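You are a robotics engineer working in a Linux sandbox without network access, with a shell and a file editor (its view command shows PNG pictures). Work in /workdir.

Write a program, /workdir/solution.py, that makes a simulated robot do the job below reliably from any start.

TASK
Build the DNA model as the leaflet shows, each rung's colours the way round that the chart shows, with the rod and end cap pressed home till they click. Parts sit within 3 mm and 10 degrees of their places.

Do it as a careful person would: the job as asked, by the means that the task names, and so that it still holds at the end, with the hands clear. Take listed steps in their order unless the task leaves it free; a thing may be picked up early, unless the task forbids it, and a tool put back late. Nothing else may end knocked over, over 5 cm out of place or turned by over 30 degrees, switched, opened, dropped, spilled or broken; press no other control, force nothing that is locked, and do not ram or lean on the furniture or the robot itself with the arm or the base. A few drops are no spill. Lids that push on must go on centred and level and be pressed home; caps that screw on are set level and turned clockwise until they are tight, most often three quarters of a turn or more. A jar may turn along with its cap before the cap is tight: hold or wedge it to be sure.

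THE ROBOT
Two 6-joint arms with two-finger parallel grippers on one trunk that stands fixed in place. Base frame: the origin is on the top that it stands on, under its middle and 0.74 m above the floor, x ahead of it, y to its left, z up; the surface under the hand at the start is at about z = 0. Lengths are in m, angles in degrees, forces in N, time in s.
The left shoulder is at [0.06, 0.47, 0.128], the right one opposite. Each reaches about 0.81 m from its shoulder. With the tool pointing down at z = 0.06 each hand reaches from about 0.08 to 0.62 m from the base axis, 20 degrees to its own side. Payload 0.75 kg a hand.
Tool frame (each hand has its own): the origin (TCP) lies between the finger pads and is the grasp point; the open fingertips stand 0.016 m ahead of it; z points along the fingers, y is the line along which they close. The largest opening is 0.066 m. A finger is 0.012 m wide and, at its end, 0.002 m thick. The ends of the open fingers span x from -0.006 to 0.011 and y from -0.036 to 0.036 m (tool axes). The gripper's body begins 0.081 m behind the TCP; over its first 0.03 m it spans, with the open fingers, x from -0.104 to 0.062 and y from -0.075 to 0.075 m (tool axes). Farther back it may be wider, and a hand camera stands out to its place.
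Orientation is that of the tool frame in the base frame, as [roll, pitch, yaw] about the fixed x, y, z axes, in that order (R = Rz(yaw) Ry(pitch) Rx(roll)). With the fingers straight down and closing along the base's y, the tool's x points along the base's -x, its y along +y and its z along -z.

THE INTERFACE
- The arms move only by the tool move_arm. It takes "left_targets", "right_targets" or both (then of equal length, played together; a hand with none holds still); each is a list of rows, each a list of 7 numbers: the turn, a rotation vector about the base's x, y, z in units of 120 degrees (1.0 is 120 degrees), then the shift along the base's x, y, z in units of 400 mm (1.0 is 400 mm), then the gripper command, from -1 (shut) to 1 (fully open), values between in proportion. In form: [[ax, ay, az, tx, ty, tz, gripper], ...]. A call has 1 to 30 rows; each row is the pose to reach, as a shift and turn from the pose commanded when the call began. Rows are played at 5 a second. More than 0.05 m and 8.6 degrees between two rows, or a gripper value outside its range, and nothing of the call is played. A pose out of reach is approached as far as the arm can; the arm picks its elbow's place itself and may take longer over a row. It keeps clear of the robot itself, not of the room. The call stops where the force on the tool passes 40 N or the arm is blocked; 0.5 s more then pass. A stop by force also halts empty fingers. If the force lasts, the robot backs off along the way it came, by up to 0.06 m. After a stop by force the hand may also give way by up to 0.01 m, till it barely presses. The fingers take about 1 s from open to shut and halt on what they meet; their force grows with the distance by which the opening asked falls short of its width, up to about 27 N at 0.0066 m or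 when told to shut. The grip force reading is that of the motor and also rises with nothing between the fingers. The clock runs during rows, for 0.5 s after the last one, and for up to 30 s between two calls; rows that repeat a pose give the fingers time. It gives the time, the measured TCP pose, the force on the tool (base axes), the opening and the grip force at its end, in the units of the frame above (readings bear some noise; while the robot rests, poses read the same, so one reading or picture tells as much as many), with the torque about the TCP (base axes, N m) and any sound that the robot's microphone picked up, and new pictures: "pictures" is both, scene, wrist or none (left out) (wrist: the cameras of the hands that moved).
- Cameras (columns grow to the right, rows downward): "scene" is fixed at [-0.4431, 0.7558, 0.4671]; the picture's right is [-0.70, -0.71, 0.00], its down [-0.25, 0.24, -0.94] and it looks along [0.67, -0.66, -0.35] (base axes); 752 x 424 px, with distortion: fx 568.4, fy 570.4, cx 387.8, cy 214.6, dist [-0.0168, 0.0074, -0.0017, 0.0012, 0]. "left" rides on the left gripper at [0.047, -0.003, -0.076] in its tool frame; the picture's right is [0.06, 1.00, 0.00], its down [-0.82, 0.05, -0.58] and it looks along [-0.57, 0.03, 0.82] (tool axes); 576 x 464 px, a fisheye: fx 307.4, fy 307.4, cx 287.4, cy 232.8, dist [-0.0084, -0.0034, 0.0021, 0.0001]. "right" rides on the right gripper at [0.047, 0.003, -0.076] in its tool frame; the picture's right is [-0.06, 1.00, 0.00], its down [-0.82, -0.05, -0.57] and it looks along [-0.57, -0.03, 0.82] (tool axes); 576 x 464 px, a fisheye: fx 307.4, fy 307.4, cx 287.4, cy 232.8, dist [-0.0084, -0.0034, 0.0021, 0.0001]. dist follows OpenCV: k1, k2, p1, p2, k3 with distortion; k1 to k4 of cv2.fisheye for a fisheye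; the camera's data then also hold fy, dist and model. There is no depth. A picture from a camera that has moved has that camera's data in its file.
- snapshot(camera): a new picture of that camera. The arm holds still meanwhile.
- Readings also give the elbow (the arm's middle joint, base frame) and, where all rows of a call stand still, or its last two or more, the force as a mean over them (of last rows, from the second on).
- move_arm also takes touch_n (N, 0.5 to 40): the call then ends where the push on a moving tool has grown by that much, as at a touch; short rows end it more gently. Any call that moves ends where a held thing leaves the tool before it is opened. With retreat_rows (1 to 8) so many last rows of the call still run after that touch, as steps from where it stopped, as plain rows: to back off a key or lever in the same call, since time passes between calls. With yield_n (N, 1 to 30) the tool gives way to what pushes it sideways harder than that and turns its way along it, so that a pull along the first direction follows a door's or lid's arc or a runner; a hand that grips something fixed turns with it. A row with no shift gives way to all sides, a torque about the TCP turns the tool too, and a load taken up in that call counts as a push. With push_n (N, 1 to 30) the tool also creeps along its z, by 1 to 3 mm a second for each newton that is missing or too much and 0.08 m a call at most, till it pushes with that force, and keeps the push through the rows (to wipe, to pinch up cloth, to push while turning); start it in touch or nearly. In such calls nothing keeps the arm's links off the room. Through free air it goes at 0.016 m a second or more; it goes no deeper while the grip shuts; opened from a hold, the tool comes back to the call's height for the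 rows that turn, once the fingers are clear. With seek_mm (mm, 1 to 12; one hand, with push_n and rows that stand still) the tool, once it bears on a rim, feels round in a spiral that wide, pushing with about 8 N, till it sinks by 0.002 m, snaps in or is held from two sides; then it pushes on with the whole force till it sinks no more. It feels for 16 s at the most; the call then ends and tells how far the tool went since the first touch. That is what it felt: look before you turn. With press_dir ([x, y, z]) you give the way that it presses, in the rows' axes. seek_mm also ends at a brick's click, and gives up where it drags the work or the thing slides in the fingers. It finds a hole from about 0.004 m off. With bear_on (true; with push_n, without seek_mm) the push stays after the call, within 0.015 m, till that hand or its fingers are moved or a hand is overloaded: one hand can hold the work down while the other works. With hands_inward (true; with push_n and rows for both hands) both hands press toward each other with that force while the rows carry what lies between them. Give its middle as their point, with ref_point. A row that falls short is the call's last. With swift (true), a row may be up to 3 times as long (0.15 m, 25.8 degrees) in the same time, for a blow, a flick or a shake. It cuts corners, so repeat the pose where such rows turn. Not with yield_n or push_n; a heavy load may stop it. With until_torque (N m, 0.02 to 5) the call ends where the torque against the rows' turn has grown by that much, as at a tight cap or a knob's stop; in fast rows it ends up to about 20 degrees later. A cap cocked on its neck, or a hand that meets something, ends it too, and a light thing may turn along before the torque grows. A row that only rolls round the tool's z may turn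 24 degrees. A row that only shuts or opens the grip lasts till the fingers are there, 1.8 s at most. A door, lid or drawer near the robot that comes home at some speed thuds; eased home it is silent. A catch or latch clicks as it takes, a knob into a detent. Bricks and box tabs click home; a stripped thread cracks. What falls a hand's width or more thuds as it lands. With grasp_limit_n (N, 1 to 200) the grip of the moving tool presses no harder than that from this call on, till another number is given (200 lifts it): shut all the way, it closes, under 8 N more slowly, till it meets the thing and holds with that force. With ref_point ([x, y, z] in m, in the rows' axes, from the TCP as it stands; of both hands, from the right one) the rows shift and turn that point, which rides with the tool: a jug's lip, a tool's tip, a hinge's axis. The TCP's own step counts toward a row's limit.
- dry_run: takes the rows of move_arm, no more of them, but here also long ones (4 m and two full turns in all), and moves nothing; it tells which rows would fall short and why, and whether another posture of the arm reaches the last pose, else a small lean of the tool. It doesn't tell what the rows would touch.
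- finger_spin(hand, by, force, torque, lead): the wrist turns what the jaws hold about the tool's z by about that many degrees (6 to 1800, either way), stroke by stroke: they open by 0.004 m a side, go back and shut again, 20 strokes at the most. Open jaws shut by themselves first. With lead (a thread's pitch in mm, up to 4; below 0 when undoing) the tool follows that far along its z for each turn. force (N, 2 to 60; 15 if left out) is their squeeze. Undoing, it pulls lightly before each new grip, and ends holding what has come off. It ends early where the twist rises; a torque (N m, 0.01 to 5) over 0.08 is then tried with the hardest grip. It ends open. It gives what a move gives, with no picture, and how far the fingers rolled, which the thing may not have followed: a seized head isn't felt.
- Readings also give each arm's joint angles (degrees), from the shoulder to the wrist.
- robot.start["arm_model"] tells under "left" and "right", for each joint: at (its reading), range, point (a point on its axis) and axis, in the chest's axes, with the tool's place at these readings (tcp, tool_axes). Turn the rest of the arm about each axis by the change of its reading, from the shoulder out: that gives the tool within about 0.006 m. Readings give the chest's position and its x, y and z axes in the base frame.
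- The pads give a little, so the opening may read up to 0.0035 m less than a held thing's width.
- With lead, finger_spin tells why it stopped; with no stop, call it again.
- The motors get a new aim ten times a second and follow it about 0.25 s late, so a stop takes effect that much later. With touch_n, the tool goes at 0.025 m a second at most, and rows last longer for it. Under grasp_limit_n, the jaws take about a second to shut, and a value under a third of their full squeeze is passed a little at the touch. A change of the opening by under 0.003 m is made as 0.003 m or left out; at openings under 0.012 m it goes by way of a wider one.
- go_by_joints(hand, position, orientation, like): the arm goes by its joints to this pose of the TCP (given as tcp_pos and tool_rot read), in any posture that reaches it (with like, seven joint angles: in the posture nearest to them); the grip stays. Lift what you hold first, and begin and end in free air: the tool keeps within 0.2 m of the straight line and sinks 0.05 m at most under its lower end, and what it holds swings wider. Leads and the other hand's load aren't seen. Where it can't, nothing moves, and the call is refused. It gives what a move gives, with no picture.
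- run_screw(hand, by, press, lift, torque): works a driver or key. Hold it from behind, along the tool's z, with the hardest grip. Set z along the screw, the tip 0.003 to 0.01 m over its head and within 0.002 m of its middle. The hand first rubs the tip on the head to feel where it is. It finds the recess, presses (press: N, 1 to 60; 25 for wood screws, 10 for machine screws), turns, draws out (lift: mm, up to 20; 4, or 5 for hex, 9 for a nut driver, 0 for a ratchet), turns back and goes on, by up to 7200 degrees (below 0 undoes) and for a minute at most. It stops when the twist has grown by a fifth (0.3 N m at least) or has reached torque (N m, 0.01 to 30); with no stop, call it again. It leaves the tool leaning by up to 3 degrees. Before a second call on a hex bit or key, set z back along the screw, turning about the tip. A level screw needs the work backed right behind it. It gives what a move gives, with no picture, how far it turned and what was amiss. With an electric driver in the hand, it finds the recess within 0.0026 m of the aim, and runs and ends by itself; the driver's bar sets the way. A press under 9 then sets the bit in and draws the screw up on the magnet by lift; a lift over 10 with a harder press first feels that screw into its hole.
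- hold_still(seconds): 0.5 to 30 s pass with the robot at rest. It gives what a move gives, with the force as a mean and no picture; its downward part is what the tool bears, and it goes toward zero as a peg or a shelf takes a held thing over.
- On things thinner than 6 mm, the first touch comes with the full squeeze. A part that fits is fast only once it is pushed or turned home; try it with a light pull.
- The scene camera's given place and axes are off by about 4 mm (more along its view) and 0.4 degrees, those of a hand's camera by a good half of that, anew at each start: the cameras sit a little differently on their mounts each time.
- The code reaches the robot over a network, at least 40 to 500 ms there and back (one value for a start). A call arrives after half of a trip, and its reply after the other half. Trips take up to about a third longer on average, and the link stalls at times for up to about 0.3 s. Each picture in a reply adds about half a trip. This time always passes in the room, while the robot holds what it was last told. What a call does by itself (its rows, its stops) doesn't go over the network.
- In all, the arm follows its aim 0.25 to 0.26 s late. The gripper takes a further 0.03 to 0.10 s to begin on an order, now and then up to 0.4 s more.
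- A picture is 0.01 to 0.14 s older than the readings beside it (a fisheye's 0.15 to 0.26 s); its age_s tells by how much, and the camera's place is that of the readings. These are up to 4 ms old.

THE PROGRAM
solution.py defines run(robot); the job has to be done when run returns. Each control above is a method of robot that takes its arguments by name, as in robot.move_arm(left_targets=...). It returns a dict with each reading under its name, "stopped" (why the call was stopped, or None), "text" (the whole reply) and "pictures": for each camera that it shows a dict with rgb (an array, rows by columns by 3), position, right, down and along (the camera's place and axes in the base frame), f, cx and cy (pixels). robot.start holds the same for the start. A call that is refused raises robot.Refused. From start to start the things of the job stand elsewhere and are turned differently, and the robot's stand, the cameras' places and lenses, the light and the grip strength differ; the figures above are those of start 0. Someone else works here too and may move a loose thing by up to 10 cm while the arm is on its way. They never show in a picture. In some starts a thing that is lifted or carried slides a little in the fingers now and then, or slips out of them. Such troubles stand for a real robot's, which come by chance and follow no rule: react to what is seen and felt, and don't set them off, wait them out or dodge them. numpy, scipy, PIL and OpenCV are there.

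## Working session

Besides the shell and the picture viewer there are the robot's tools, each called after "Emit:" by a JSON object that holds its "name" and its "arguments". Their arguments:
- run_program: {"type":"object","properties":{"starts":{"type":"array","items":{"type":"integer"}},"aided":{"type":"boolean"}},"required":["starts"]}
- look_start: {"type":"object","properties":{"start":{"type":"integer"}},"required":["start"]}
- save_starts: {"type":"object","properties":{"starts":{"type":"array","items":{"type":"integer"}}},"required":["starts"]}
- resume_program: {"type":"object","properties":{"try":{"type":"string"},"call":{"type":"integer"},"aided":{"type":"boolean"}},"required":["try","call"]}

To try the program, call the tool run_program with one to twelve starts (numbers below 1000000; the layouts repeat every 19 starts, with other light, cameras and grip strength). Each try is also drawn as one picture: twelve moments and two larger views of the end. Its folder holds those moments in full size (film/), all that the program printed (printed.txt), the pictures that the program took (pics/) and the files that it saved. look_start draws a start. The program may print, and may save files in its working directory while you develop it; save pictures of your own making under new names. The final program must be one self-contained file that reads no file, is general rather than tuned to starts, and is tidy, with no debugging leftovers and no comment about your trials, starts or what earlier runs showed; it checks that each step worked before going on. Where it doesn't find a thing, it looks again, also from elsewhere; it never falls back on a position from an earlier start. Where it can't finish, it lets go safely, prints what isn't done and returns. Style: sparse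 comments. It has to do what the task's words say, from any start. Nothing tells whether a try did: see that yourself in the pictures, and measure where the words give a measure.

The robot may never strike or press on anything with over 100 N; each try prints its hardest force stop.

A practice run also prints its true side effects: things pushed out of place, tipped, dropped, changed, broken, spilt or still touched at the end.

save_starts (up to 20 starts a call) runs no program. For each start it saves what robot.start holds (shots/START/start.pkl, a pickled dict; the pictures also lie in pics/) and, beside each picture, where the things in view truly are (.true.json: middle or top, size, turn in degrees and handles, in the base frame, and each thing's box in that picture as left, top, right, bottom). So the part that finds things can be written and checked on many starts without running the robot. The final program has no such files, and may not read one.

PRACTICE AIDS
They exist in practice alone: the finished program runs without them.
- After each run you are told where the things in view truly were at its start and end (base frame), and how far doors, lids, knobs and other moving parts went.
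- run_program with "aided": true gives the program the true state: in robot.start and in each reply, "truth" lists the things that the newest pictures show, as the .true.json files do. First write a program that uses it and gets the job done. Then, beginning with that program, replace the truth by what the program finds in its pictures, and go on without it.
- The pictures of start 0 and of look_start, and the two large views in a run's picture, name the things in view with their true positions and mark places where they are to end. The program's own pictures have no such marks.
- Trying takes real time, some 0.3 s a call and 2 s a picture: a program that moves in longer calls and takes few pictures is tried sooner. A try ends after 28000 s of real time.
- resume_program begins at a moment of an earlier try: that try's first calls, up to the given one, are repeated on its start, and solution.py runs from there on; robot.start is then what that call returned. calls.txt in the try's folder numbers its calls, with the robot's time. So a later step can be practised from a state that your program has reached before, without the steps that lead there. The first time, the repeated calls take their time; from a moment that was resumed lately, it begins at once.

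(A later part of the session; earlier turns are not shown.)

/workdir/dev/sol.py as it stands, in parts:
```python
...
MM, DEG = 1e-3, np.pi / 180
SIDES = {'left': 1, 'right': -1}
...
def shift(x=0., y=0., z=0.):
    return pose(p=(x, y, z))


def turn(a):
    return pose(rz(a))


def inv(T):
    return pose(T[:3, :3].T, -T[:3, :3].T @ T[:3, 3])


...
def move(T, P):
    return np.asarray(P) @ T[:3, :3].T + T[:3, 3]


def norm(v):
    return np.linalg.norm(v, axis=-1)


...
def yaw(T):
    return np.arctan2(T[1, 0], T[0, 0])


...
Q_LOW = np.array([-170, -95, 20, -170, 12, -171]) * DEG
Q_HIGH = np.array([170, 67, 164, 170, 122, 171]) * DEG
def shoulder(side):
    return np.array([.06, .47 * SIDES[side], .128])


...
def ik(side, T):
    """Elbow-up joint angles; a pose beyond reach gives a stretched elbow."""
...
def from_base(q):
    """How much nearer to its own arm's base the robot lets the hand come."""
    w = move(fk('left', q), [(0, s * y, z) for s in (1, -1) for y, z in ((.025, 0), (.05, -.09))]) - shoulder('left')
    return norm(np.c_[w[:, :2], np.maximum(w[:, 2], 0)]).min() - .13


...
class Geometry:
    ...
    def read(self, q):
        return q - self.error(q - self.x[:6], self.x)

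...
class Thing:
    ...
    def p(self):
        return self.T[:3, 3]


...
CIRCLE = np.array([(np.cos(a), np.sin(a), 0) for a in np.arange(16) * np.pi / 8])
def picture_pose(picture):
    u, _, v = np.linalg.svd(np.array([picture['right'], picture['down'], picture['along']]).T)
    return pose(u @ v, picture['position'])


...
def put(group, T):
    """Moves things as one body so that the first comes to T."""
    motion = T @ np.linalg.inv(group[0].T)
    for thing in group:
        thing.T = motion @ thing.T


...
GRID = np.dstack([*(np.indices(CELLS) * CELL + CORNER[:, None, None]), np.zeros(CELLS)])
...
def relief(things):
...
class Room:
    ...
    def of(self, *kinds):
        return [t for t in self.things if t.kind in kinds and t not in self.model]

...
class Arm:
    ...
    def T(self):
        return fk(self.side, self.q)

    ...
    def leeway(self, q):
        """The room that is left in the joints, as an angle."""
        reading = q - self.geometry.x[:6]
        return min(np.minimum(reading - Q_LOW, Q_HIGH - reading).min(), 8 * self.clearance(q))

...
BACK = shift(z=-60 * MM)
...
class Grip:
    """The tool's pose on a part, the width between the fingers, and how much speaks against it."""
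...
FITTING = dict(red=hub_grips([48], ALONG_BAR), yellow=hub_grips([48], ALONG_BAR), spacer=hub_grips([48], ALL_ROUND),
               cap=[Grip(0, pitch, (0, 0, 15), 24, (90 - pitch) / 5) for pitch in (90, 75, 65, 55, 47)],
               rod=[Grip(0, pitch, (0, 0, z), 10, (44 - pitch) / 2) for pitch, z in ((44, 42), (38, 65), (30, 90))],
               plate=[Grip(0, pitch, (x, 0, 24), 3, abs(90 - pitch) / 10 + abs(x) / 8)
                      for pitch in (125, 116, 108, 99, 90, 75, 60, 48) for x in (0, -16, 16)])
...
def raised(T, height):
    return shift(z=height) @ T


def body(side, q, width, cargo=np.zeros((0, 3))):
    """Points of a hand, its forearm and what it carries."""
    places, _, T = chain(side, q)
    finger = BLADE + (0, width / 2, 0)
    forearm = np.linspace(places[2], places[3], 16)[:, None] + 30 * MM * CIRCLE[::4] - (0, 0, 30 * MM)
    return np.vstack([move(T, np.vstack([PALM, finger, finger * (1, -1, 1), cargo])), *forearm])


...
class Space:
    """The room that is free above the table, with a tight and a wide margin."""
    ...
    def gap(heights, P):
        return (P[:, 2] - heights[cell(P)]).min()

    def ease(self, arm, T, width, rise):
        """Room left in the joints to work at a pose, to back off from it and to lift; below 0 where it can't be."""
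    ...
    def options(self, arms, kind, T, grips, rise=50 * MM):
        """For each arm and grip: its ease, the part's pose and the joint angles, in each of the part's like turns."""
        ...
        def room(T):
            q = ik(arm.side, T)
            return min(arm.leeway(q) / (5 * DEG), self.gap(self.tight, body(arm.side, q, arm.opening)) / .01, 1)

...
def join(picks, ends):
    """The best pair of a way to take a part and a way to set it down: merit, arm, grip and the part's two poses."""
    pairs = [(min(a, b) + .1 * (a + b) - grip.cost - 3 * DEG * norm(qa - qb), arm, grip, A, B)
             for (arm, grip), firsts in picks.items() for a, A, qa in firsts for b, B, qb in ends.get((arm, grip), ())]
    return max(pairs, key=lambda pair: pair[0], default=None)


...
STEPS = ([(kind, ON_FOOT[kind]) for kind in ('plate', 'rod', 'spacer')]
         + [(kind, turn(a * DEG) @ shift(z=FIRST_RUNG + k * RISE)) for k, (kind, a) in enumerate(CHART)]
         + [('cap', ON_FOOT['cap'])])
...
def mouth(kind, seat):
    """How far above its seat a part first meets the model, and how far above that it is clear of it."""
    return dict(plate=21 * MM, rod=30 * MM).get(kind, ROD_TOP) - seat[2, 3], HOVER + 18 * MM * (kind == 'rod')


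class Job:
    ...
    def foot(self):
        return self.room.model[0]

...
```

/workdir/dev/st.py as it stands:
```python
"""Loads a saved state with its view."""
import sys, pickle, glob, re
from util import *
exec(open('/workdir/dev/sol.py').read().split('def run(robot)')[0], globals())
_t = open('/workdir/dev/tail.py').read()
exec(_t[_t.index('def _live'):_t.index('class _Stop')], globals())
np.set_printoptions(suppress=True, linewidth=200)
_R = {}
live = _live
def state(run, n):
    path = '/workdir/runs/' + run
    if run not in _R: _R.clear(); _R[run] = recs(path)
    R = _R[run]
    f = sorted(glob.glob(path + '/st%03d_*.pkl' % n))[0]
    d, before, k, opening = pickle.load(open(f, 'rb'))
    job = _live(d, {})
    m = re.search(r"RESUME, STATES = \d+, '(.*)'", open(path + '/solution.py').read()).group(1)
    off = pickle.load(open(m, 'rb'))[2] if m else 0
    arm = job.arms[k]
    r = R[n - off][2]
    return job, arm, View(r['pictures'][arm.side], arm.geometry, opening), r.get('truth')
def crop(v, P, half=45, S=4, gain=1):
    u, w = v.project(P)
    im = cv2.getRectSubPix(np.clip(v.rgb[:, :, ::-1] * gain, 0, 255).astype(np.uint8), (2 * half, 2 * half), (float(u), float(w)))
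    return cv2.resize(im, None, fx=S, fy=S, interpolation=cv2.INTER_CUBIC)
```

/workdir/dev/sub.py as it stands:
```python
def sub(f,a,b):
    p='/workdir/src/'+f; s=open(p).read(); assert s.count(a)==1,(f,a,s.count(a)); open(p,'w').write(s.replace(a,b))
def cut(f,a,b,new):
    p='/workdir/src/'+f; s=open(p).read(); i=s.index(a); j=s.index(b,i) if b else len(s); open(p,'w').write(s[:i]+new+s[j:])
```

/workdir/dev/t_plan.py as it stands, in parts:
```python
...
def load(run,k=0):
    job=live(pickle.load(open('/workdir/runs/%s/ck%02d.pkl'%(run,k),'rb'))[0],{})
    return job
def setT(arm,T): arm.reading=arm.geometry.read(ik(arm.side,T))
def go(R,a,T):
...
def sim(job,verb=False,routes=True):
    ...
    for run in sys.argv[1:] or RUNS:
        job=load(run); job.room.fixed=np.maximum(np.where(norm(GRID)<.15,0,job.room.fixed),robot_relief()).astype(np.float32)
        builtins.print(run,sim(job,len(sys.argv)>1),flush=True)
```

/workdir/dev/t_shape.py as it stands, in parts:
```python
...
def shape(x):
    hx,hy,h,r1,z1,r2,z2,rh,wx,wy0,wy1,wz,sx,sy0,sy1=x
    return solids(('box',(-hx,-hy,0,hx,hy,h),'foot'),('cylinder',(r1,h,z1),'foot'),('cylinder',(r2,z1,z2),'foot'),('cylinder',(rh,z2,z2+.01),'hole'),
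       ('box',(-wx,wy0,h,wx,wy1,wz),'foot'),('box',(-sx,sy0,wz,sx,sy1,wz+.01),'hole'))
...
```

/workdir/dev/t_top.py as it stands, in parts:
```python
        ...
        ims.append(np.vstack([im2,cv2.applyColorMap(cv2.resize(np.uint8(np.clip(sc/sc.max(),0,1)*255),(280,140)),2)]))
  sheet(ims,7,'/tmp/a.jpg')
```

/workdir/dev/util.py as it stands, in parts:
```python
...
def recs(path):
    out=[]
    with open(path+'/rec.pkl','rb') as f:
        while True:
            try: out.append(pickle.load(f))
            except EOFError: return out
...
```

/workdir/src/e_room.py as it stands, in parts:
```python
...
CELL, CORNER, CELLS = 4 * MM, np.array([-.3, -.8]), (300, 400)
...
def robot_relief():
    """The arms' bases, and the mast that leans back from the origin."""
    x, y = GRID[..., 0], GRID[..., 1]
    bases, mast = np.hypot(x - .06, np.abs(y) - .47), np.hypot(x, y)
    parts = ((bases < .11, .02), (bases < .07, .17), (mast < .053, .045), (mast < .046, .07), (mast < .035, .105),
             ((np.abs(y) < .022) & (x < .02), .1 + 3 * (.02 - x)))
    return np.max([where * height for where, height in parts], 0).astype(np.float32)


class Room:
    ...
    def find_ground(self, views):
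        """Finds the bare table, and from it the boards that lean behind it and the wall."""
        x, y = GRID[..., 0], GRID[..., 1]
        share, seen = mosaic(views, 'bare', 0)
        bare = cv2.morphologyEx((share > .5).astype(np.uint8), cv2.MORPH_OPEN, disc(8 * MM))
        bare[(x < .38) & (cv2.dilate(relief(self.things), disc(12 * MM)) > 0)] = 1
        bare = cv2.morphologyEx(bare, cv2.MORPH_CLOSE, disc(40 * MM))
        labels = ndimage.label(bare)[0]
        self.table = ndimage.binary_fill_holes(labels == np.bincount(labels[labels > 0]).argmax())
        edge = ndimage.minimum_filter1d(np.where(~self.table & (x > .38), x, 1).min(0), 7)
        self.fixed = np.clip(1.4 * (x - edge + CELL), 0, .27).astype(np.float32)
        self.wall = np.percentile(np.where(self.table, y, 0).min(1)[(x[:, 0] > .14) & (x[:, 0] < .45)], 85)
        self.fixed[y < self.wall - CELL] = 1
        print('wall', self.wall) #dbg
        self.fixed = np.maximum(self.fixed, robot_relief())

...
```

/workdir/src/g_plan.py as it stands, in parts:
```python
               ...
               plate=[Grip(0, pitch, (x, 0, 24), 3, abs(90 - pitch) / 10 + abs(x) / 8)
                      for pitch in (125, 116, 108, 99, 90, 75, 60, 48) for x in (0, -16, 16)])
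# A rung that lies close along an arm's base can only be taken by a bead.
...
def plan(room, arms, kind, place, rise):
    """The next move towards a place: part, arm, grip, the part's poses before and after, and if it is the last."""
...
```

```bash
cd /workdir/dev; cat > q.py <<'E'
from t_plan import *
import builtins
P=builtins.print
for run in ('027_start23','027_start36','022_start4'):
    job=load(run); room=job.room
    P(run,'wall',room.wall,[a.wall for a in job.arms],'foot',job.foot.p.round(3),round(yaw(job.foot.T)/DEG))
    kind,seat=STEPS[0]
    ends=Space(room).options(job.arms,kind,job.foot.T@seat,FITTING[kind],sum(mouth(kind,seat)))
    P(' ends',{(k[0].side[0],k[1].name[1],k[1].name[2][0]):[round(e[0]/DEG) for e in v] for k,v in ends.items()})
    part=room.of(kind)[0]
    picks=Space(room,[part]).options(job.arms,kind,part.T,FITTING[kind])
    P(' picks',part.p.round(3),round(yaw(part.T)/DEG),{(k[0].side[0],k[1].name[1],k[1].name[2][0]):[round(e[0]/DEG) for e in v] for k,v in picks.items()})
E
python q.py
```

```text
027_start23 wall -0.4336000000000001 [np.float64(-0.4336000000000001), np.float64(-0.4336000000000001)] foot [ 0.423  0.034 -0.   ] -100
 ends {('l', 108, -16): [5, 15], ('l', 99, 0): [7, 15], ('l', 99, -16): [15, 15], ('l', 99, 16): [10, 15], ('l', 90, 0): [7, 7], ('l', 90, -16): [15, 15], ('l', 90, 16): [15, 15], ('l', 75, 0): [15], ('l', 75, -16): [15], ('l', 75, 16): [15, 12], ('l', 60, 0): [15], ('l', 60, -16): [15], ('l', 60, 16): [15], ('l', 48, 0): [15], ('l', 48, -16): [15], ('l', 48, 16): [15], ('r', 125, 0): [8], ('r', 125, -16): [13], ('r', 125, 16): [3], ('r', 116, 0): [15], ('r', 116, -16): [15], ('r', 116, 16): [12], ('r', 108, 0): [7], ('r', 108, -16): [15], ('r', 108, 16): [15], ('r', 99, 0): [7], ('r', 99, 16): [15], ('l',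 125, 0): [15], ('l', 125, -16): [15], ('l', 125, 16): [15], ('l', 116, 0): [15], ('l', 116, -16): [15], ('l', 116, 16): [15], ('l', 108, 0): [15], ('l', 108, 16): [15], ('r', 75, 0): [7], ('r', 75, -16): [15], ('r', 75, 16): [15], ('r', 60, 0): [12], ('r', 60, -16): [7], ('r', 60, 16): [15], ('r', 48, 0): [3], ('r', 48, 16): [7]}
 picks [ 0.386 -0.343  0.026] 34 {}
027_start36 wall -0.6920000000000001 [np.float64(-0.6920000000000001), np.float64(-0.6920000000000001)] foot [ 0.191 -0.039  0.   ] 72
 ends {('l', 125, 0): [15], ('l', 125, -16): [15], ('l', 125, 16): [15], ('l', 116, 0): [15], ('l', 116, -16): [15], ('l', 116, 16): [15], ('l', 108, 0): [15], ('l', 108, -16): [15], ('l', 108, 16): [15], ('l', 99, 0): [15], ('l', 99, -16): [15, 11], ('l', 99, 16): [15], ('l', 90, 0): [15, 15], ('l', 90, -16): [14, 15], ('l', 90, 16): [15, 15], ('r', 60, 0): [3], ('r', 60, -16): [4], ('r', 60, 16): [3, 2], ('l', 75, 0): [15], ('l', 75, -16): [15], ('l', 75, 16): [15], ('l', 60, 0): [15], ('l', 60, -16): [15], ('l', 60, 16): [15], ('l', 48, 0): [15], ('l', 48, -16): [15], ('l', 48, 16): [15], ('r', 125, 0): [2], ('r', 125, -16): [3], ('r', 125, 16): [1], ('r', 116, 0): [15], ('r', 116, -16): [15], ('r', 116, 16): [14], ('r', 108, 0): [15], ('r', 108, -16): [15], ('r', 108, 16): [15], ('r', 99, 0): [15], ('r', 99, -16): [15], ('r', 99, 16): [15], ('r', 90, 0): [15], ('r', 90, -16): [15], ('r', 90, 16): [15], ('r', 75, 0): [15], ('r', 75, -16): [15], ('r', 75, 16): [15]}
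 picks [ 0.257 -0.466  0.026] 5 {}Traceback (most recent call last):
  File "/workdir/dev/q.py", line 6, in <module>
    P(run,'wall',room.wall,[a.wall for a in job.arms],'foot',job.foot.p.round(3),round(yaw(job.foot.T)/DEG))
                 ^^^^^^^^^
AttributeError: 'Room' object has no attribute 'wall'
```

```bash
cd /workdir/dev; cat > q.py <<'E'
from t_plan import *
import builtins,os
P=builtins.print
ims=[]
for d in sorted(glob.glob('/workdir/runs/02[67]*'),key=lambda d:int(d.split('start')[1])):
    run=os.path.basename(d); job=load(run); room=job.room
    im=np.dstack([room.table*150,room.table*150+(relief(room.things)>0)*100,np.clip(room.fixed*900,0,255)]).astype(np.uint8)[::-1,::-1][50:250].copy()
    cv2.putText(im,'%s %.2f'%(run[-2:],room.wall),(5,20),0,.6,(255,255,255),1); ims.append(im)
while len(ims)%4: ims.append(ims[0]*0)
cv2.imwrite('/tmp/a.jpg',np.vstack([np.hstack(ims[i:i+4]) for i in range(0,len(ims),4)]))
E
python q.py
```

```text
(no output)
```

View /tmp/a.jpg

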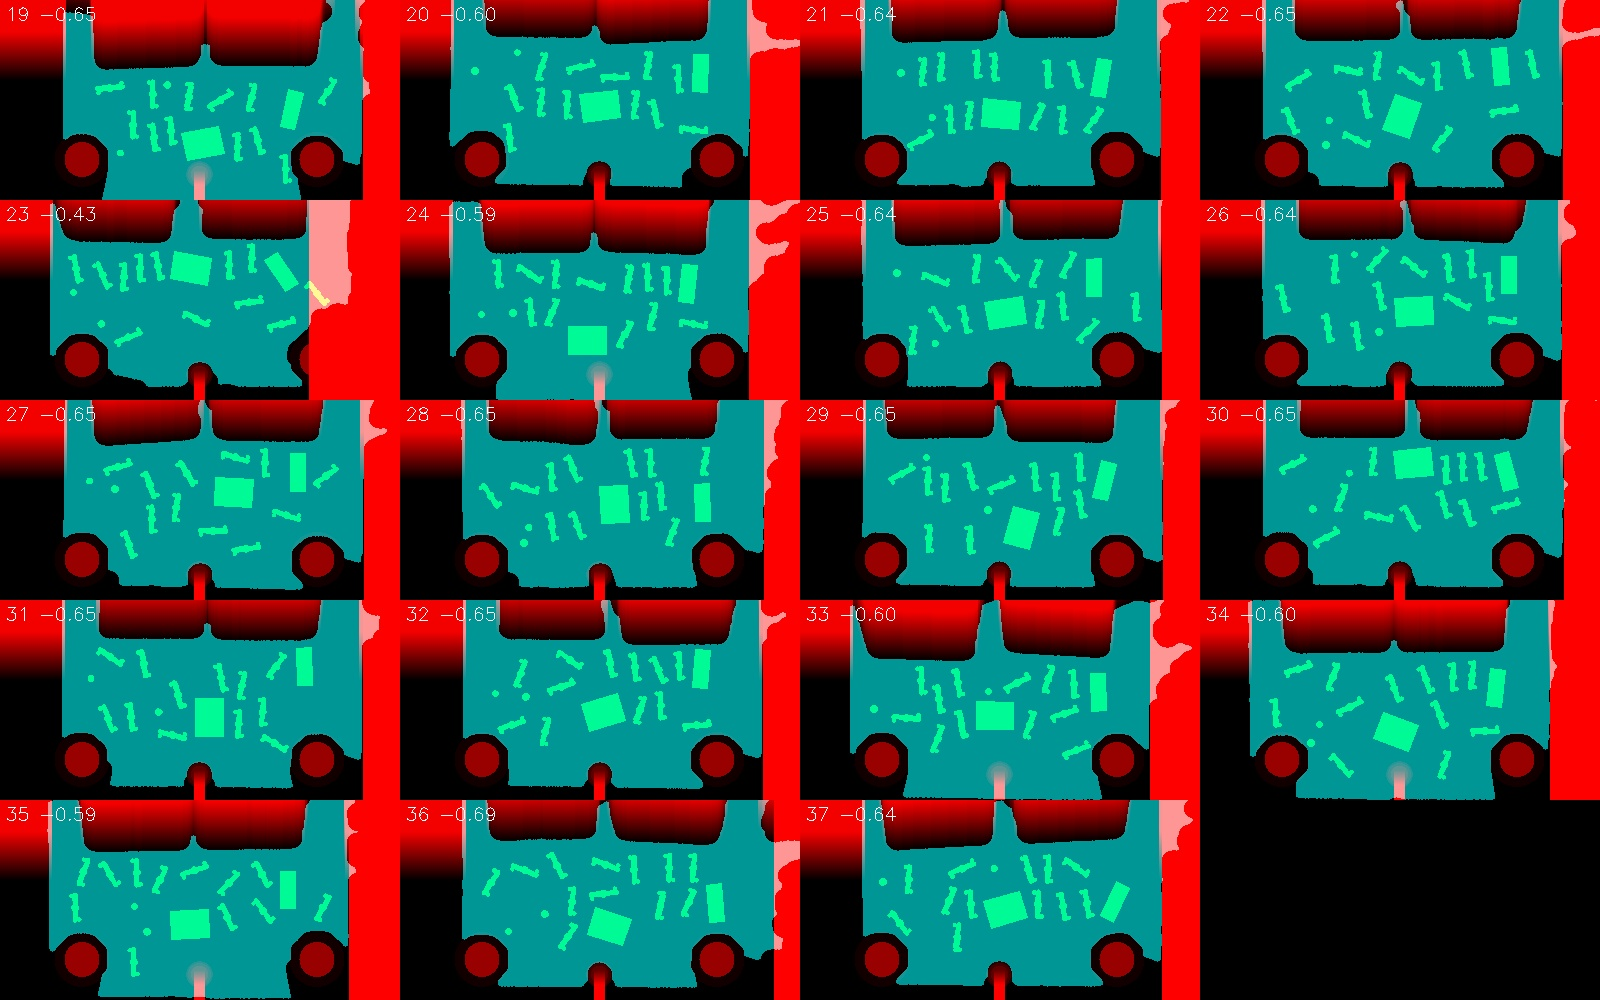

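```bash
cd /workdir/dev; cat > q.py <<'E'
from t_plan import *
import builtins,os
P=builtins.print
x,y=GRID[...,0],GRID[...,1]
for d in sorted(glob.glob('/workdir/runs/02[2567]*'),key=lambda d:int(d.split('start')[1])%19):
    run=os.path.basename(d)
    if not os.path.exists(d+'/ck00.pkl'): continue
    job=load(run); room=job.room
    lo=np.where(room.table,y,0).min(1); hi=np.where(room.table,y,0).max(1)
    sel=(x[:,0]>.24)&(x[:,0]<.45)
    P(run,'%.3f'%(np.median(hi[sel])-1.2),np.percentile(lo[sel],(25,50,75,90,100)).round(3))
job=load('027_start36'); room=job.room; arm=job.arms[1]
part=room.of('plate')[0]; sp=Space(room,[part])
for a in (0,np.pi):
  for g in FITTING['plate']:
    T=part.T@turn(a)@g.T
    qs=[ik('right',X) for X in (T@BACK,T,raised(T,.05))]
    Pn=body('right',qs[1],g.gape)
    lw=[round(arm.leeway(q)/DEG) for q in qs]
    if min(lw)>-12: P(a>0,g.name,lw,[round(from_base(q)/MM) for q in qs],(qs[1]/DEG).round(),round(min(sp.gap(sp.tight,Pn-T[:3,2]*b) for b in (0,.012,.025,.04,.06))/MM))
E
python q.py
```

```text
027_start19 -0.656 [-0.668 -0.652 -0.648 -0.648 -0.648]
022_start0 -0.656 [-0.8   -0.732 -0.692 -0.688 -0.688]
026_start20 -0.608 [-0.6 -0.6 -0.6 -0.6 -0.6]
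026_start21 -0.652 [-0.644 -0.644 -0.64  -0.64  -0.64 ]
022_start3 -0.656 [-0.652 -0.652 -0.648 -0.648 -0.648]
027_start22 -0.656 [-0.648 -0.648 -0.648 -0.648 -0.648]
022_start4 -0.604 [-0.6   -0.596 -0.596 -0.596 -0.596]
027_start23 -0.604 [-0.604 -0.596 -0.592 -0.475 -0.448]
026_start24 -0.604 [-0.644 -0.596 -0.592 -0.592 -0.592]
026_start25 -0.656 [-0.644 -0.644 -0.644 -0.644 -0.644]
026_start26 -0.652 [-0.644 -0.644 -0.644 -0.644 -0.644]
027_start27 -0.660 [-0.656 -0.652 -0.652 -0.652 -0.652]
027_start28 -0.652 [-0.676 -0.668 -0.66  -0.652 -0.652]
022_start9 -0.652 [-0.648 -0.648 -0.648 -0.648 -0.648]
027_start29 -0.656 [-0.652 -0.648 -0.648 -0.648 -0.648]
026_start30 -0.656 [-0.656 -0.656 -0.652 -0.652 -0.648]
026_start31 -0.652 [-0.648 -0.648 -0.648 -0.648 -0.648]
026_start32 -0.656 [-0.648 -0.648 -0.648 -0.648 -0.648]
027_start33 -0.604 [-0.656 -0.628 -0.608 -0.596 -0.596]
027_start34 -0.604 [-0.616 -0.6   -0.6   -0.596 -0.596]
027_start35 -0.600 [-0.596 -0.592 -0.592 -0.592 -0.592]
027_start36 -0.652 [-0.724 -0.712 -0.7   -0.7   -0.7  ]
027_start37 -0.652 [-0.648 -0.648 -0.648 -0.644 -0.644]
False (0, 125, (0, 0, 24)) [-7, -7, -7] [104, 70, 70] [  2.   6. 126.  -1.  84. 178.] -165
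False (0, 125, (-16, 0, 24)) [-7, -7, -6] [89, 54, 54] [  2.   3. 129.  -1.  83. 178.] -171
False (0, 125, (16, 0, 24)) [-7, -7, -7] [120, 86, 86] [  3.   8. 122.  -1.  85. 178.] -139
False (0, 116, (0, 0, 24)) [-6, -7, -6] [95, 69, 69] [  2.  -1. 130.  -1.  77. 178.] -152
False (0, 116, (-16, 0, 24)) [-6, -6, -6] [79, 53, 53] [  2.  -4. 134.  -1.  76. 178.] -157
False (0, 116, (16, 0, 24)) [-7, -7, -6] [111, 85, 85] [  2.   2. 127.  -1.  77. 178.] -147
False (0, 108, (0, 0, 24)) [-6, -6, -6] [86, 67, 67] [  2.  -7. 135.  -1.  70. 178.] -145
False (0, 108, (-16, 0, 24)) [-6, -6, -6] [70, 51, 51] [  2. -10. 138.  -1.  70. 177.] -145
False (0, 108, (16, 0, 24)) [-6, -6, -6] [102, 83, 83] [  2.  -4. 132.  -1.  71. 178.] -138
False (0, 99, (0, 0, 24)) [-6, -6, -6] [75, 66, 66] [  2. -14. 140.  -1.  63. 177.] -133
False (0, 99, (-16, 0, 24)) [-5, -5, -5] [59, 50, 50] [  1. -17. 143.  -1.  63. 177.] -94
False (0, 99, (16, 0, 24)) [-6, -6, -6] [91, 82, 82] [  2. -11. 137.  -1.  63. 177.] -132
False (0, 90, (0, 0, 24)) [-5, -5, -5] [65, 65, 65] [  1. -21. 146.   0.  55. 176.] 9
False (0, 90, (-16, 0, 24)) [-4, -4, -4] [49, 49, 49] [  1. -25. 148.   0.  56. 176.] -30
False (0, 90, (16, 0, 24)) [-5, -5, -5] [80, 80, 80] [  1. -18. 143.   0.  55. 176.] -123
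False (0, 75, (0, 0, 24)) [-2, -2, -3] [44, 43, 55] [ -0. -33. 155.   2.  42. 173.] -62
False (0, 75, (-16, 0, 24)) [-1, -1, -2] [31, 28, 41] [ -1. -37. 158.   2.  45. 173.] -62
False (0, 75, (16, 0, 24)) [-3, -3, -3] [59, 59, 70] [  0. -29. 153.   2.  41. 174.] -27
False (0, 60, (0, 0, 24)) [2, -1, 3] [4, 20, 30] [ -3. -44. 165.   8.  29. 166.] -97
False (0, 60, (-16, 0, 24)) [-4, -3, 4] [-9, 4, 16] [ -5. -50. 167.   9.  34. 164.] -97
False (0, 60, (16, 0, 24)) [4, 1, 1] [18, 35, 45] [ -2. -38. 163.   8.  26. 167.] -97
False (0, 48, (16, 0, 24)) [-6, -7, 1] [-13, 19, 26] [ -6. -44. 171.  31.  13. 141.] -127
True (0, 125, (0, 0, 24)) [-2, -3, 5] [-4, 17, 27] [ -5. -46. 168.  13.  25. -19.] -41
True (0, 125, (-16, 0, 24)) [3, -1, 6] [10, 32, 41] [ -3. -40. 166.  13.  21. -18.] -24
True (0, 125, (16, 0, 24)) [-8, -5, 3] [-17, 1, 12] [ -7. -53. 169.  13.  30. -21.] -70
True (0, 116, (0, 0, 24)) [8, 3, 10] [20, 30, 42] [ -2. -40. 162.   6.  33. -11.] -3
True (0, 116, (-16, 0, 24)) [10, 5, 12] [34, 46, 56] [ -1. -35. 159.   5.  30. -10.] -77
True (0, 116, (16, 0, 24)) [3, 1, 9] [6, 15, 27] [ -3. -45. 164.   6.  36. -12.] -35
True (0, 108, (0, 0, 24)) [14, 8, 15] [41, 43, 55] [ -1. -34. 156.   3.  40.  -7.] -85
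True (0, 108, (-16, 0, 24)) [16, 10, 17] [56, 59, 70] [ -0. -30. 154.   2.  38.  -7.] -92
True (0, 108, (16, 0, 24)) [13, 6, 13] [28, 28, 41] [ -1. -38. 159.   3.  42.  -8.] -81
True (0, 99, (0, 0, 24)) [21, 14, 21] [59, 59, 68] [  0. -27. 151.   1.  47.  -5.] -100
True (0, 99, (-16, 0, 24)) [23, 16, 23] [75, 74, 84] [  1. -23. 148.   1.  46.  -5.] -102
True (0, 99, (16, 0, 24)) [19, 11, 18] [43, 43, 52] [ -0. -31. 153.   1.  49.  -6.] -97
True (0, 90, (0, 0, 24)) [27, 19, 26] [70, 70, 70] [  1. -20. 145.  -0.  55.  -4.] -111
True (0, 90, (-16, 0, 24)) [30, 22, 28] [86, 86, 86] [  1. -17. 142.  -0.  55.  -3.] -111
True (0, 90, (16, 0, 24)) [25, 17, 23] [54, 54, 54] [  1. -23. 148.  -0.  56.  -4.] -111
True (0, 75, (0, 0, 24)) [38, 28, 33] [87, 72, 72] [  2.  -8. 136.  -1.  68.  -3.] -128
True (0, 75, (-16, 0, 24)) [41, 32, 37] [103, 88, 88] [  2.  -5. 133.  -1.  68.  -2.] -125
True (0, 75, (16, 0, 24)) [33, 25, 26] [71, 56, 56] [  2. -11. 139.  -1.  67.  -3.] -134
True (0, 60, (0, 0, 24)) [30, 34, 32] [104, 74, 74] [  2.   3. 127.  -1.  79.  -2.] -145
True (0, 60, (-16, 0, 24)) [29, 40, 31] [120, 90, 90] [  2.   6. 124.  -1.  80.  -2.] -136
True (0, 60, (16, 0, 24)) [31, 27, 27] [88, 58, 58] [  2.   1. 131.  -1.  79.  -2.] -151
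True (0, 48, (0, 0, 24)) [21, 33, 23] [115, 75, 75] [  3.  12. 121.  -1.  89.  -2.] -156
True (0, 48, (-16, 0, 24)) [20, 31, 22] [131, 91, 91] [  3.  14. 118.  -1.  90.  -2.] -136
True (0, 48, (16, 0, 24)) [23, 27, 24] [99, 59, 59] [  2.  10. 125.  -2.  87.  -2.] -171
```

```bash
cd /workdir/dev; cat > q.py <<'E'
from t_plan import *
import builtins,os
P=builtins.print
job=load('027_start36'); room=job.room; arm=job.arms[1]
part=room.of('plate')[0]; sp=Space(room,[part])
for z in (24,28):
  P('z',z,'x=',list(range(-28,29,4)))
  for pitch in range(104,132,2):
    P(pitch,' '.join('%3d'%round(max(-1,sp.ease(arm,part.T@turn(np.pi)@Grip(0,pitch,(x,0,z),3,0).T,.025,.05)/DEG)) for x in range(-28,29,4)))
P(Q_LOW/DEG,Q_HIGH/DEG)
R=recs('/workdir/runs/027_start36')
P([ (j['range'],j['at']) for j in R[0][2]['arm_model']['right']['joints']] if 'joints' in R[0][2]['arm_model']['right'] else R[0][2]['arm_model']['right'])
E
python q.py
```

```text
z 24 x= [-28, -24, -20, -16, -12, -8, -4, 0, 4, 8, 12, 16, 20, 24, 28]
104  -1  -1  -1  -1  -1  -1  -1  -1  -1  -1  -1  -1  -1  -1   3
106  -1  -1  -1  -1  -1  -1  -1  -1  -1  -1  -1  -1  -1   3  -1
108  -1  -1  -1  -1  -1  -1  -1  -1  -1  -1  -1  -1   3  -1  -1
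110  -1  -1  -1  -1  -1  -1  -1  -1  -1  -1  -1  -1  -1  -1  -1
112  -1  -1  -1  -1  -1  -1  -1  -1  -1   2  -1  -1  -1  -1  -1
114  -1  -1  -1  -1  -1  -1  -1  -1  -1  -1  -1  -1  -1  -1  -1
116  -1  -1  -1  -1  -1  -1  -1  -1  -1  -1  -1  -1  -1  -1  -1
118  -1  -1  -1  -1  -1  -1  -1  -1  -1  -1  -1  -1  -1  -1  -1
120  -1  -1  -1  -1  -1  -1  -1  -1  -1  -1  -1  -1  -1  -1  -1
122  -1  -1  -1  -1  -1  -1  -1  -1  -1  -1  -1  -1  -1  -1  -1
124  -1  -1  -1  -1  -1  -1  -1  -1  -1  -1  -1  -1  -1  -1  -1
126  -1  -1  -1  -1  -1  -1  -1  -1  -1  -1  -1  -1  -1  -1  -1
128  -1  -1  -1  -1  -1  -1  -1  -1  -1  -1  -1  -1  -1  -1  -1
130  -1  -1  -1  -1  -1  -1  -1  -1  -1  -1  -1  -1  -1  -1  -1
z 28 x= [-28, -24, -20, -16, -12, -8, -4, 0, 4, 8, 12, 16, 20, 24, 28]
104  -1  -1  -1  -1  -1  -1  -1  -1  -1  -1  -1  -1  -1  -1   4
106  -1  -1  -1  -1  -1  -1  -1  -1  -1  -1  -1  -1  -1   3  -1
108  -1  -1  -1  -1  -1  -1  -1  -1  -1  -1  -1  -1   3  -1  -1
110  -1  -1  -1  -1  -1  -1  -1  -1  -1  -1  -1   2  -1  -1  -1
112  -1  -1  -1  -1  -1  -1  -1  -1  -1   2  -1  -1  -1  -1  -1
114  -1  -1  -1  -1  -1  -1  -1  -1   2  -1  -1  -1  -1  -1  -1
116  -1  -1  -1  -1  -1  -1  -1  -1  -1  -1  -1  -1  -1  -1  -1
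118  -1  -1  -1  -1  -1  -1  -1  -1  -1  -1  -1  -1  -1  -1  -1
120  -1  -1  -1  -1  -1  -1  -1  -1  -1  -1  -1  -1  -1  -1  -1
122  -1  -1  -1  -1  -1  -1  -1  -1  -1  -1  -1  -1  -1  -1  -1
124  -1  -1  -1  -1  -1  -1  -1  -1  -1  -1  -1  -1  -1  -1  -1
126  -1  -1  -1  -1  -1  -1  -1  -1  -1  -1  -1  -1  -1  -1  -1
128  -1  -1  -1  -1  -1  -1  -1  -1  -1  -1  -1  -1  -1  -1  -1
130  -1  -1  -1  -1  -1  -1  -1  -1  -1  -1  -1  -1  -1  -1  -1
[-170.  -95.   20. -170.   12. -171.] [170.  67. 164. 170. 122. 171.]
{'at': [37.58, -5.28, 0.0, 88.84, 0.04, 97.52, 37.38], 'range': [[-175.0, 175.0], [-104.0, 70.0], [0.0, 0.0], [2.0, 178.0], [-175.0, 175.0], [-105.0, 126.0], [-175.0, 175.0]], 'point': [[0.06, -0.47, -0.048], [0.06, -0.47, 0.0], [0.06, -0.47, 0.0], [0.0851, -0.4507, 0.3042], [0.2426, -0.3295, 0.3267], [0.3214, -0.2689, 0.3379], [0.3198, -0.27, 0.2332]], 'axis': [[0.0, 0.0, 1.0], [-0.6098, 0.7925, 0.0], [0.0, 0.0, 0.0], [-0.6098, 0.7925, 0.0], [0.7875, 0.606, 0.1122], [-0.6099, 0.7925, 0.0006], [-0.0153, -0.011, -0.9998]], 'slides': [False, False, False, False, False, False, False], 'tcp': [0.3184, -0.2711, 0.1382], 'tool_axes': [[-0.9999, -0.0026, 0.0145], [-0.0028, 0.9999, -0.0109], [-0.0145, -0.011, -0.9998]]}
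```

```bash
cd /workdir/dev; cat > q.py <<'E'
from t_plan import *
import builtins,os,json
P=builtins.print
ims=[]
for run in ('026_start25','026_start26','027_start36','026_start31'):
    R=recs('/workdir/runs/'+run); pic=R[0][2]['pictures']['scene']
    T=picture_pose(pic); K=np.array([[pic['f'],0,pic['cx']],[0,pic.get('fy',pic['f']),pic['cy']],[0,0,1]])
    def pr(Pw): return cv2.projectPoints(move(inv(T),Pw).reshape(-1,1,3),np.zeros(3),np.zeros(3),K,np.array(pic['dist'],float))[0].reshape(-1,2)
    for side in SIDES:
        c=shoulder(side)*(1,1,0); u=pr(c+(0,0,.09))[0]
        if not(0<u[0]<pic['rgb'].shape[1] and 0<u[1]<pic['rgb'].shape[0]) or move(inv(T),c)[2]<0: continue
        d=norm(c-T[:3,3]); h=int(pic['f']*.16/d)
        im=cv2.getRectSubPix(np.clip(pic['rgb'][:,:,::-1]*2.2,0,255).astype(np.uint8),(2*h,2*h),tuple(map(float,u))); S=440/(2*h)
        im=cv2.resize(im,(440,440),interpolation=cv2.INTER_CUBIC)
        for r,z in ((.07,0),(.07,.08),(.07,.17),(.045,.128)):
            for w in pr(c+CIRCLE*r+(0,0,z)): cv2.circle(im,tuple(((w-u)*S+220).astype(int).tolist()),2,(255,0,255) if r>.05 else (0,255,255),-1)
        ims.append(im)
while len(ims)%3: ims.append(ims[0]*0)
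cv2.imwrite('/tmp/a.jpg',np.vstack([np.hstack(ims[i:i+3]) for i in range(0,len(ims),3)][:2]))
E
python q.py
```

```text
(no output)
```

View /tmp/a.jpg

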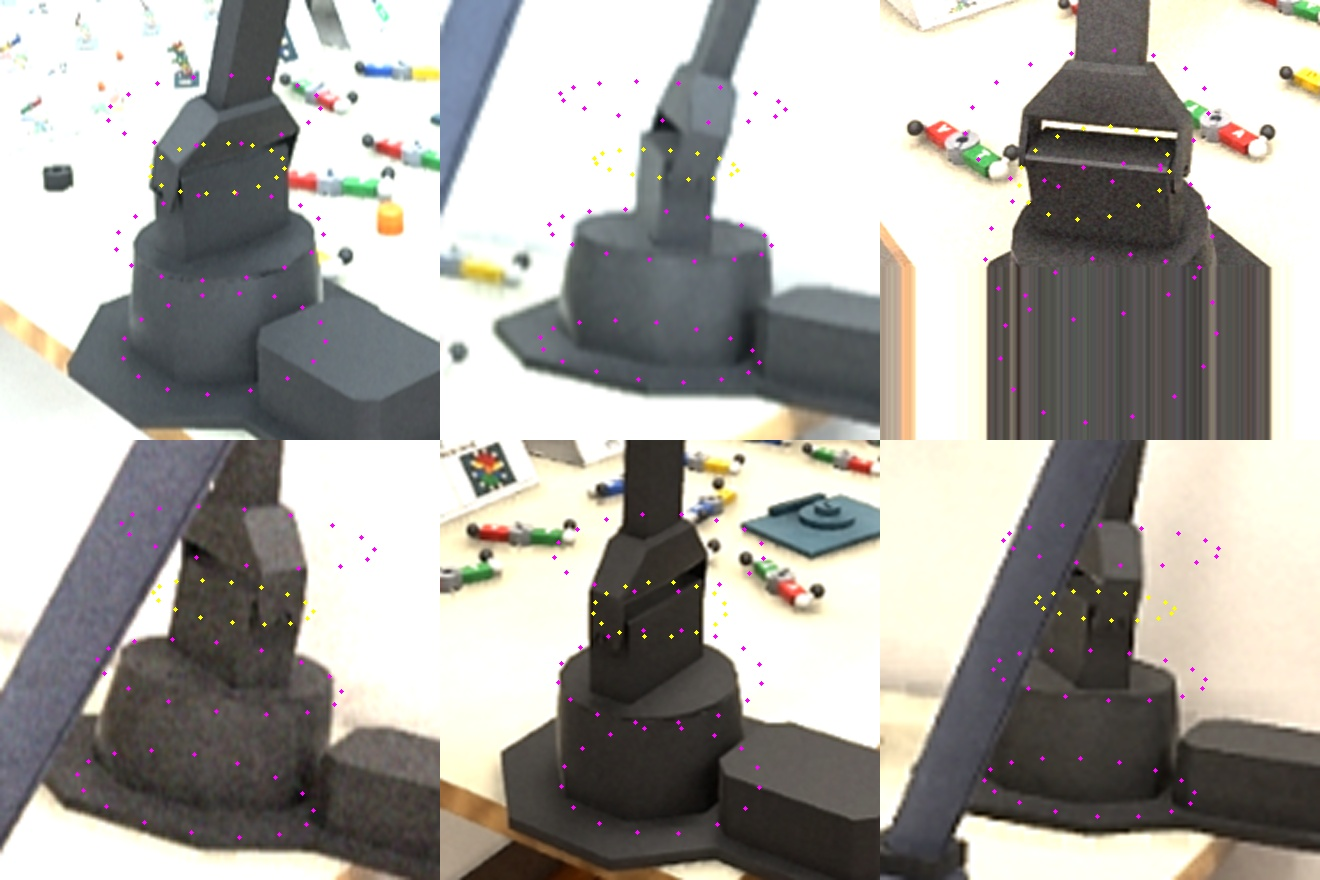

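```bash
cd /workdir/dev; python - <<'E'
from sub import *
sub('e_room.py',"""    parts = ((bases < .11, .02), (bases < .07, .17), (mast < .053, .045), (mast < .046, .07), (mast < .035, .105),
             ((np.abs(y) < .022) & (x < .02), .1 + 3 * (.02 - x)))""","""    parts = ((bases < .11, .02), (bases < .068, .085), (bases < .046, .17), (mast < .053, .045), (mast < .046, .07),
             (mast < .035, .105), ((np.abs(y) < .022) & (x < .02), .1 + 3 * (.02 - x)))""")
sub('e_room.py',"""[(x[:, 0] > .14) & (x[:, 0] < .45)], 85)""","""[(x[:, 0] > .28) & (x[:, 0] < .45)], 80)""")
sub('g_plan.py',"""for pitch in (125, 116, 108, 99, 90, 75, 60, 48) for x in (0, -16, 16)])""","""for pitch in (125, 117, 112, 107, 99, 90, 75, 60, 48) for x in (0, -12, 12, -22, 22)])""")
s=open('t_plan.py').read()
s=s.replace("    return job\n","""    r=job.room; x,y=GRID[...,0],GRID[...,1]
    r.wall=np.percentile(np.where(r.table,y,0).min(1)[(x[:,0]>.28)&(x[:,0]<.45)],80)
    for a in job.arms: a.wall=r.wall
    r.fixed=np.where((x<.3)|(r.fixed==1),0,r.fixed); r.fixed[y<r.wall-CELL]=1; r.fixed=np.maximum(r.fixed,robot_relief()).astype(np.float32)
    return job
""",1).replace("; job.room.fixed=np.maximum(np.where(norm(GRID)<.15,0,job.room.fixed),robot_relief()).astype(np.float32)","")
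open('t_plan.py','w').write(s)
E
./build.sh; cat > q.py <<'E'
from t_plan import *
import builtins,os
P=builtins.print
job=load('027_start36'); room=job.room; arm=job.arms[1]
part=room.of('plate')[0]; sp=Space(room,[part])
for z in (24,):
  P('z',z,'x=',list(range(-28,29,4)))
  for pitch in range(104,126,2):
    P(pitch,' '.join('%3d'%round(max(-1,sp.ease(arm,part.T@turn(np.pi)@Grip(0,pitch,(x,0,z),3,0).T,.025,.05)/DEG)) for x in range(-28,29,4)))
for run in ('027_start36','027_start23'):
    job=load(run); P(run,job.room.wall,sim(job))
job=load('027_start36'); room=job.room
for hx in (.25,.27,.29,.31,.35,.45):
  out=[]
  for hy,a in ((-.47,0),(-.47,5),(-.45,5),(-.45,12),(-.42,12),(-.42,20),(-.47,-20),(-.35,0),(-.35,25)):
    put(room.stored,shift(hx,hy)@turn(a*DEG)); room.things=room.model+room.stored
    try:
        part,arm,grip,A,B,last=plan(room,job.arms,'plate',job.foot.T@STEPS[0][1],.036); out.append('%d/%d'%(grip.name[1],grip.name[2][0]))
    except Trouble as e: out.append('--')
  P(hx,out)
E
time python q.py
```

```text
z 24 x= [-28, -24, -20, -16, -12, -8, -4, 0, 4, 8, 12, 16, 20, 24, 28]
104  -1  -1  -1  -1  -1  -1  -1  -1  -1  -1  -1  -1  -1  -1   3
106  -1  -1  -1  -1  -1  -1  -1  -1  -1  -1  -1  -1  -1   3   3
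108  -1  -1  -1  -1  -1  -1  -1  -1  -1  -1  -1  -1   3   2   2
110  -1  -1  -1  -1  -1  -1  -1  -1  -1  -1  -1   2   2   2   3
112  -1  -1  -1  -1  -1  -1  -1  -1  -1   2   2   2   3   2   2
114  -1  -1  -1  -1  -1  -1  -1  -1   2   1   1   2   1   1  -1
116  -1  -1  -1  -1  -1  -1  -1   1   1   1   1   1   0  -1  -1
118  -1  -1  -1  -1  -1  -1   1   1   0   0  -1  -1  -1  -1  -1
120  -1  -1  -1  -1  -1   1   0  -1  -1  -1  -1  -1  -1  -1  -1
122  -1  -1  -1  -1   0  -1  -1  -1  -1  -1  -1  -1  -1  -1  -1
124  -1  -1  -1  -1  -1  -1  -1  -1  -1  -1  -1  -1  -1  -1  -1
027_start36 -0.7008000000000001 foot [ 0.191 -0.039] 72 relays 2 worst 0.3s []
027_start23 -0.5920000000000001 foot [0.423 0.034] -100 relays 3 worst 0.6s []
0.25 ['--', '--', '--', '--', '--', '--', '90/0', '90/-12', '107/22']
0.27 ['107/22', '107/22', '107/22', '112/12', '107/22', '107/22', '90/-12', '90/-12', '112/22']
0.29 ['107/22', '107/22', '107/22', '107/22', '107/22', '107/22', '90/-12', '90/-12', '112/22']
0.31 ['112/22', '112/22', '112/22', '112/22', '112/22', '112/22', '90/-12', '90/-12', '112/22']
0.35 ['112/22', '112/22', '112/22', '112/22', '112/22', '112/22', '75/0', '112/22', '112/22']
0.45 ['112/22', '112/22', '112/22', '112/22', '112/22', '112/22', '112/22', '112/22', '112/22']
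real	0m26.326s
user	0m26.371s
sys	0m0.051s
```

```bash
cd /workdir/runs; f(){ grep -vE "glide" $1/log.txt | grep -B$3 -A$4 -m1 "$2" | cut -c1-170; echo; }; f 026_start30 "HOLD spacer False" 3 24; f 026_start31 "HOLD spacer False" 2 14; f 026_start30 "TROUBLE" 14 6; f 026_start25 TROUBLE 8 9
```

```text
   opening 0.0252 [ 1.2  0.8  0.7 -0.1  0.   0.3]
   top [-1.75 -0.75] 0.54 0.29 39
   129 fit spacer share 0.46 22 [ 0.4  0.1 -3.5  0.5  0.4  0. ]
   HOLD spacer False [ 1.2 -0.   0.7  0.   0.  -0. ]
  plan spacer ends 15 merit 9
  move spacer right (120, 48, (0, 0, 12.5)) [ 0.405 -0.082  0.287] [ 0.34  -0.064  0.   ] False
  plan spacer ends 15 merit 16
  move spacer right (120, 48, (0, 0, 12.5)) [ 0.339 -0.064  0.   ] [ 0.444 -0.055  0.03 ] True
   138 fit spacer share 0.78 61 [ 0.6 -0.1  0.   0.   0.   0. ]
   teeth 4 0.72 0.11
   opening 0.0252 [ 0.4 -0.1  1.2  0.3  0.   0.2]
   top [-1.75 -0.75] 0.59 0.32 44
   146 fit spacer share 0.44 23 [ 0.2  0.4 -3.8 -0.1  0.   0. ]
   HOLD spacer False [ 0.4 -0.   1.2  0.   0.   0. ]
  plan spacer ends 15 merit 9
  move spacer right (120, 48, (0, 0, 12.5)) [ 0.405 -0.083  0.281] [ 0.34  -0.064  0.   ] False
  plan spacer ends 15 merit 10
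  move spacer right (120, 48, (0, 0, 12.5)) [ 0.341 -0.065  0.   ] [ 0.444 -0.055  0.03 ] True
   155 fit spacer share 0.80 61 [ 0.4  0.1  0.  -0.   0.   0. ]
   teeth 4 0.71 0.1
   opening 0.0255 [ 0.9 -0.6  0.1  0.   0.1  0.2]
   top [-1.75 -0.75] 0.54 0.33 48
   163 fit spacer share 0.64 32 [-0.4  1.2 -3.   0.6  0.5 -0. ]
   HOLD spacer True [ 2.1 -0.2 -2.8 -0.1 -0.7 -0.1]
   SINK spacer [ 1.4 -0.5 -1.9]
   SINK spacer [ 0.3 -0.2  1.4]
   177 fit foot share 0.74 177 [ 0.4 -0.1  0.4 -0.2  0.   0.1]
   177 fit spacer share 0.93 56 [-0.1  0.3 -1.2  1.8  0.9  0. ]

   top [-3.25  0.5 ] 0.61 0.35 45
   113 fit spacer share 0.47 25 [-0.2  0.5 -1.7  0.1  0.5 -0. ]
   HOLD spacer False [ 0.5  0.   0.5 -0.  -0.1  0. ]
  plan spacer ends 15 merit 12
  move spacer left (168, 48, (0, 0, 12.5)) [ 0.179 -0.031  0.283] [0.084 0.096 0.   ] False
  plan spacer ends 15 merit 20
  move spacer left (84, 48, (0, 0, 12.5)) [0.084 0.097 0.   ] [ 0.227 -0.041  0.03 ] True
   125 fit spacer share 0.91 68 [-0.5 -0.7 -0.1  0.   0.  -0. ]
   teeth 2 0.7 0.03
   opening 0.0268 [ 0.4 -0.3 -0.4  0.   0.1  0.1]
   top [-1.25  1.  ] 0.56 0.27 45
   133 fit spacer share 0.56 30 [-0.1 -1.3  2.3  0.1  0.1 -0. ]
   HOLD spacer True [-0.2 -0.1  2.2 -0.1  0.1 -0.1]
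   SINK spacer [0.9 1.1 2.3]
   SINK spacer [1.5 1.5 5.1]
   147 fit foot share 0.70 141 [-0.   0.5 -0.6 -0.   0.   0.1]
   147 fit spacer share 0.95 52 [-0.2  0.1  0.1 -0.2  0.7  0. ]

   THERE red 0.234 0.267
   CHECK red [ 0.   0.   0.3  0.4  0.  -0.7] False
TRUE foot [0.44, -0.051] -84 | nam:z11,a180,t0,d46 bla:z30,a325,t0,d0 red:z46,a1,t0,d0 red:z62,a216,t0,d0 yel:z78,a72,t0,d0 yel:z94,a288,t0,d0 yel:z109,a324,t0,d0 cen:z12
STEP 12 yellow after call 468 t 886
  plan yellow ends 15 merit 9
  move yellow right (4, 48, (0, 0, 12.5)) [ 0.43  -0.252  0.   ] [ 0.443 -0.057  0.189] True
   471 fit yellow share 0.68 133 [-0.4  0.3  0.   0.  -0.   0.1]
   opening 0.0269 [ 2.  -0.9  0.5  0.2  0.4  0.2]
   top [-0.25  0.  ] 0.6 0.3 43
   481 fit yellow share 0.86 114 [-0.5 -0.7 -0.5  0.2  0.3 -0.2]
   HOLD yellow True [ 2.8 -0.7  0.5 -0.1  0.6 -0.3]
   SINK yellow [0.1 0.3 1.8]
   SINK yellow [ 1.3 -0.   2. ]
   492 fit foot share 0.49 159 [ 0.2  0.2 -1.   0.1  0.  -2.3]
  TROUBLE yellow the model is not where it was
TRUE foot [0.44, -0.051] -84 | bla:z30,a325,t0,d0 red:z46,a1,t0,d0 red:z62,a216,t0,d0 yel:z78,a72,t0,d1 yel:z94,a288,t0,d1 yel:z109,a324,t0,d1 cen:z12,a78,t0,d0 red:z125,
locate foot 0.53
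  ways [(0.4315068493150685, 630), (0.6435643564356436, 975)]
  SEARCH [('cap', 0.41, 0.2), ('red', 0.44, 0.43), ('yellow', 0.43, -0.33), ('yellow', 0.44, -0.06)]
   521 fit foot share 0.55 226 [-0.1 -0.5 -1.3  0.1  0.1 -1.1]
   521 fit yellow share 0.81 105 [ 0.1  0.  -0.1  0.6 -0.2 -3.5]

   THERE yellow 0.215 0.238
   CHECK yellow [-0.1  0.  -0.1  0.1  0.5 -0.3] False
TRUE foot [0.244, -0.025] -81 | nam:z11,a180,t0,d47 bla:z30,a324,t0,d0 red:z46,a1,t0,d1 red:z62,a216,t0,d1 yel:z78,a72,t0,d1 yel:z94,a288,t0,d0 cen:z12,a60,t0,d0
STEP 7 yellow after call 273 t 466
  plan yellow ends 15 merit 10
  move yellow right (-4, 90, (0, 0, 12.5)) [ 0.422 -0.032  0.   ] [ 0.276 -0.16   0.   ] False
   277 fit yellow share 0.49 84 [-0.3  0.4 -0.3  0.  -0.  -0.1]
   opening 0.0502 [ -0.6   0.9 -11.    0.   -0.4   0.2]
  TROUBLE yellow the grip missed
TRUE foot [0.244, -0.025] -81 | nam:z11,a180,t0,d47 bla:z30,a324,t0,d0 red:z46,a1,t0,d1 red:z62,a216,t0,d1 yel:z78,a72,t0,d1 yel:z94,a288,t0,d0 cen:z12,a60,t0,d0
locate foot 0.51
  ways [(0.41360544217687073, 608), (0.7104722792607803, 1038)]
   new yellow [ 0.449 -0.046  0.   ] 0.86 135 
  SEARCH [('cap', 0.12, 0.26), ('red', 0.18, -0.35), ('red', 0.22, 0.24), ('red', 0.27, -0.25), ('red', 0.42, 0.09), ('yellow', 0.14, 0.35), ('yellow', 0.4, -0.14), ('yel
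  plan yellow ends 15 merit 12
  move yellow right (4, 75, (0, 0, 12.5)) [ 0.404 -0.145  0.   ] [ 0.404 -0.16   0.   ] False
   309 fit yellow share 0.66 104 [-1.  -0.7 -0.3  0.   0.  -0. ]
   opening 0.0269 [ 0.4 -1.1  2.1  0.4  0.4  0.1]
```

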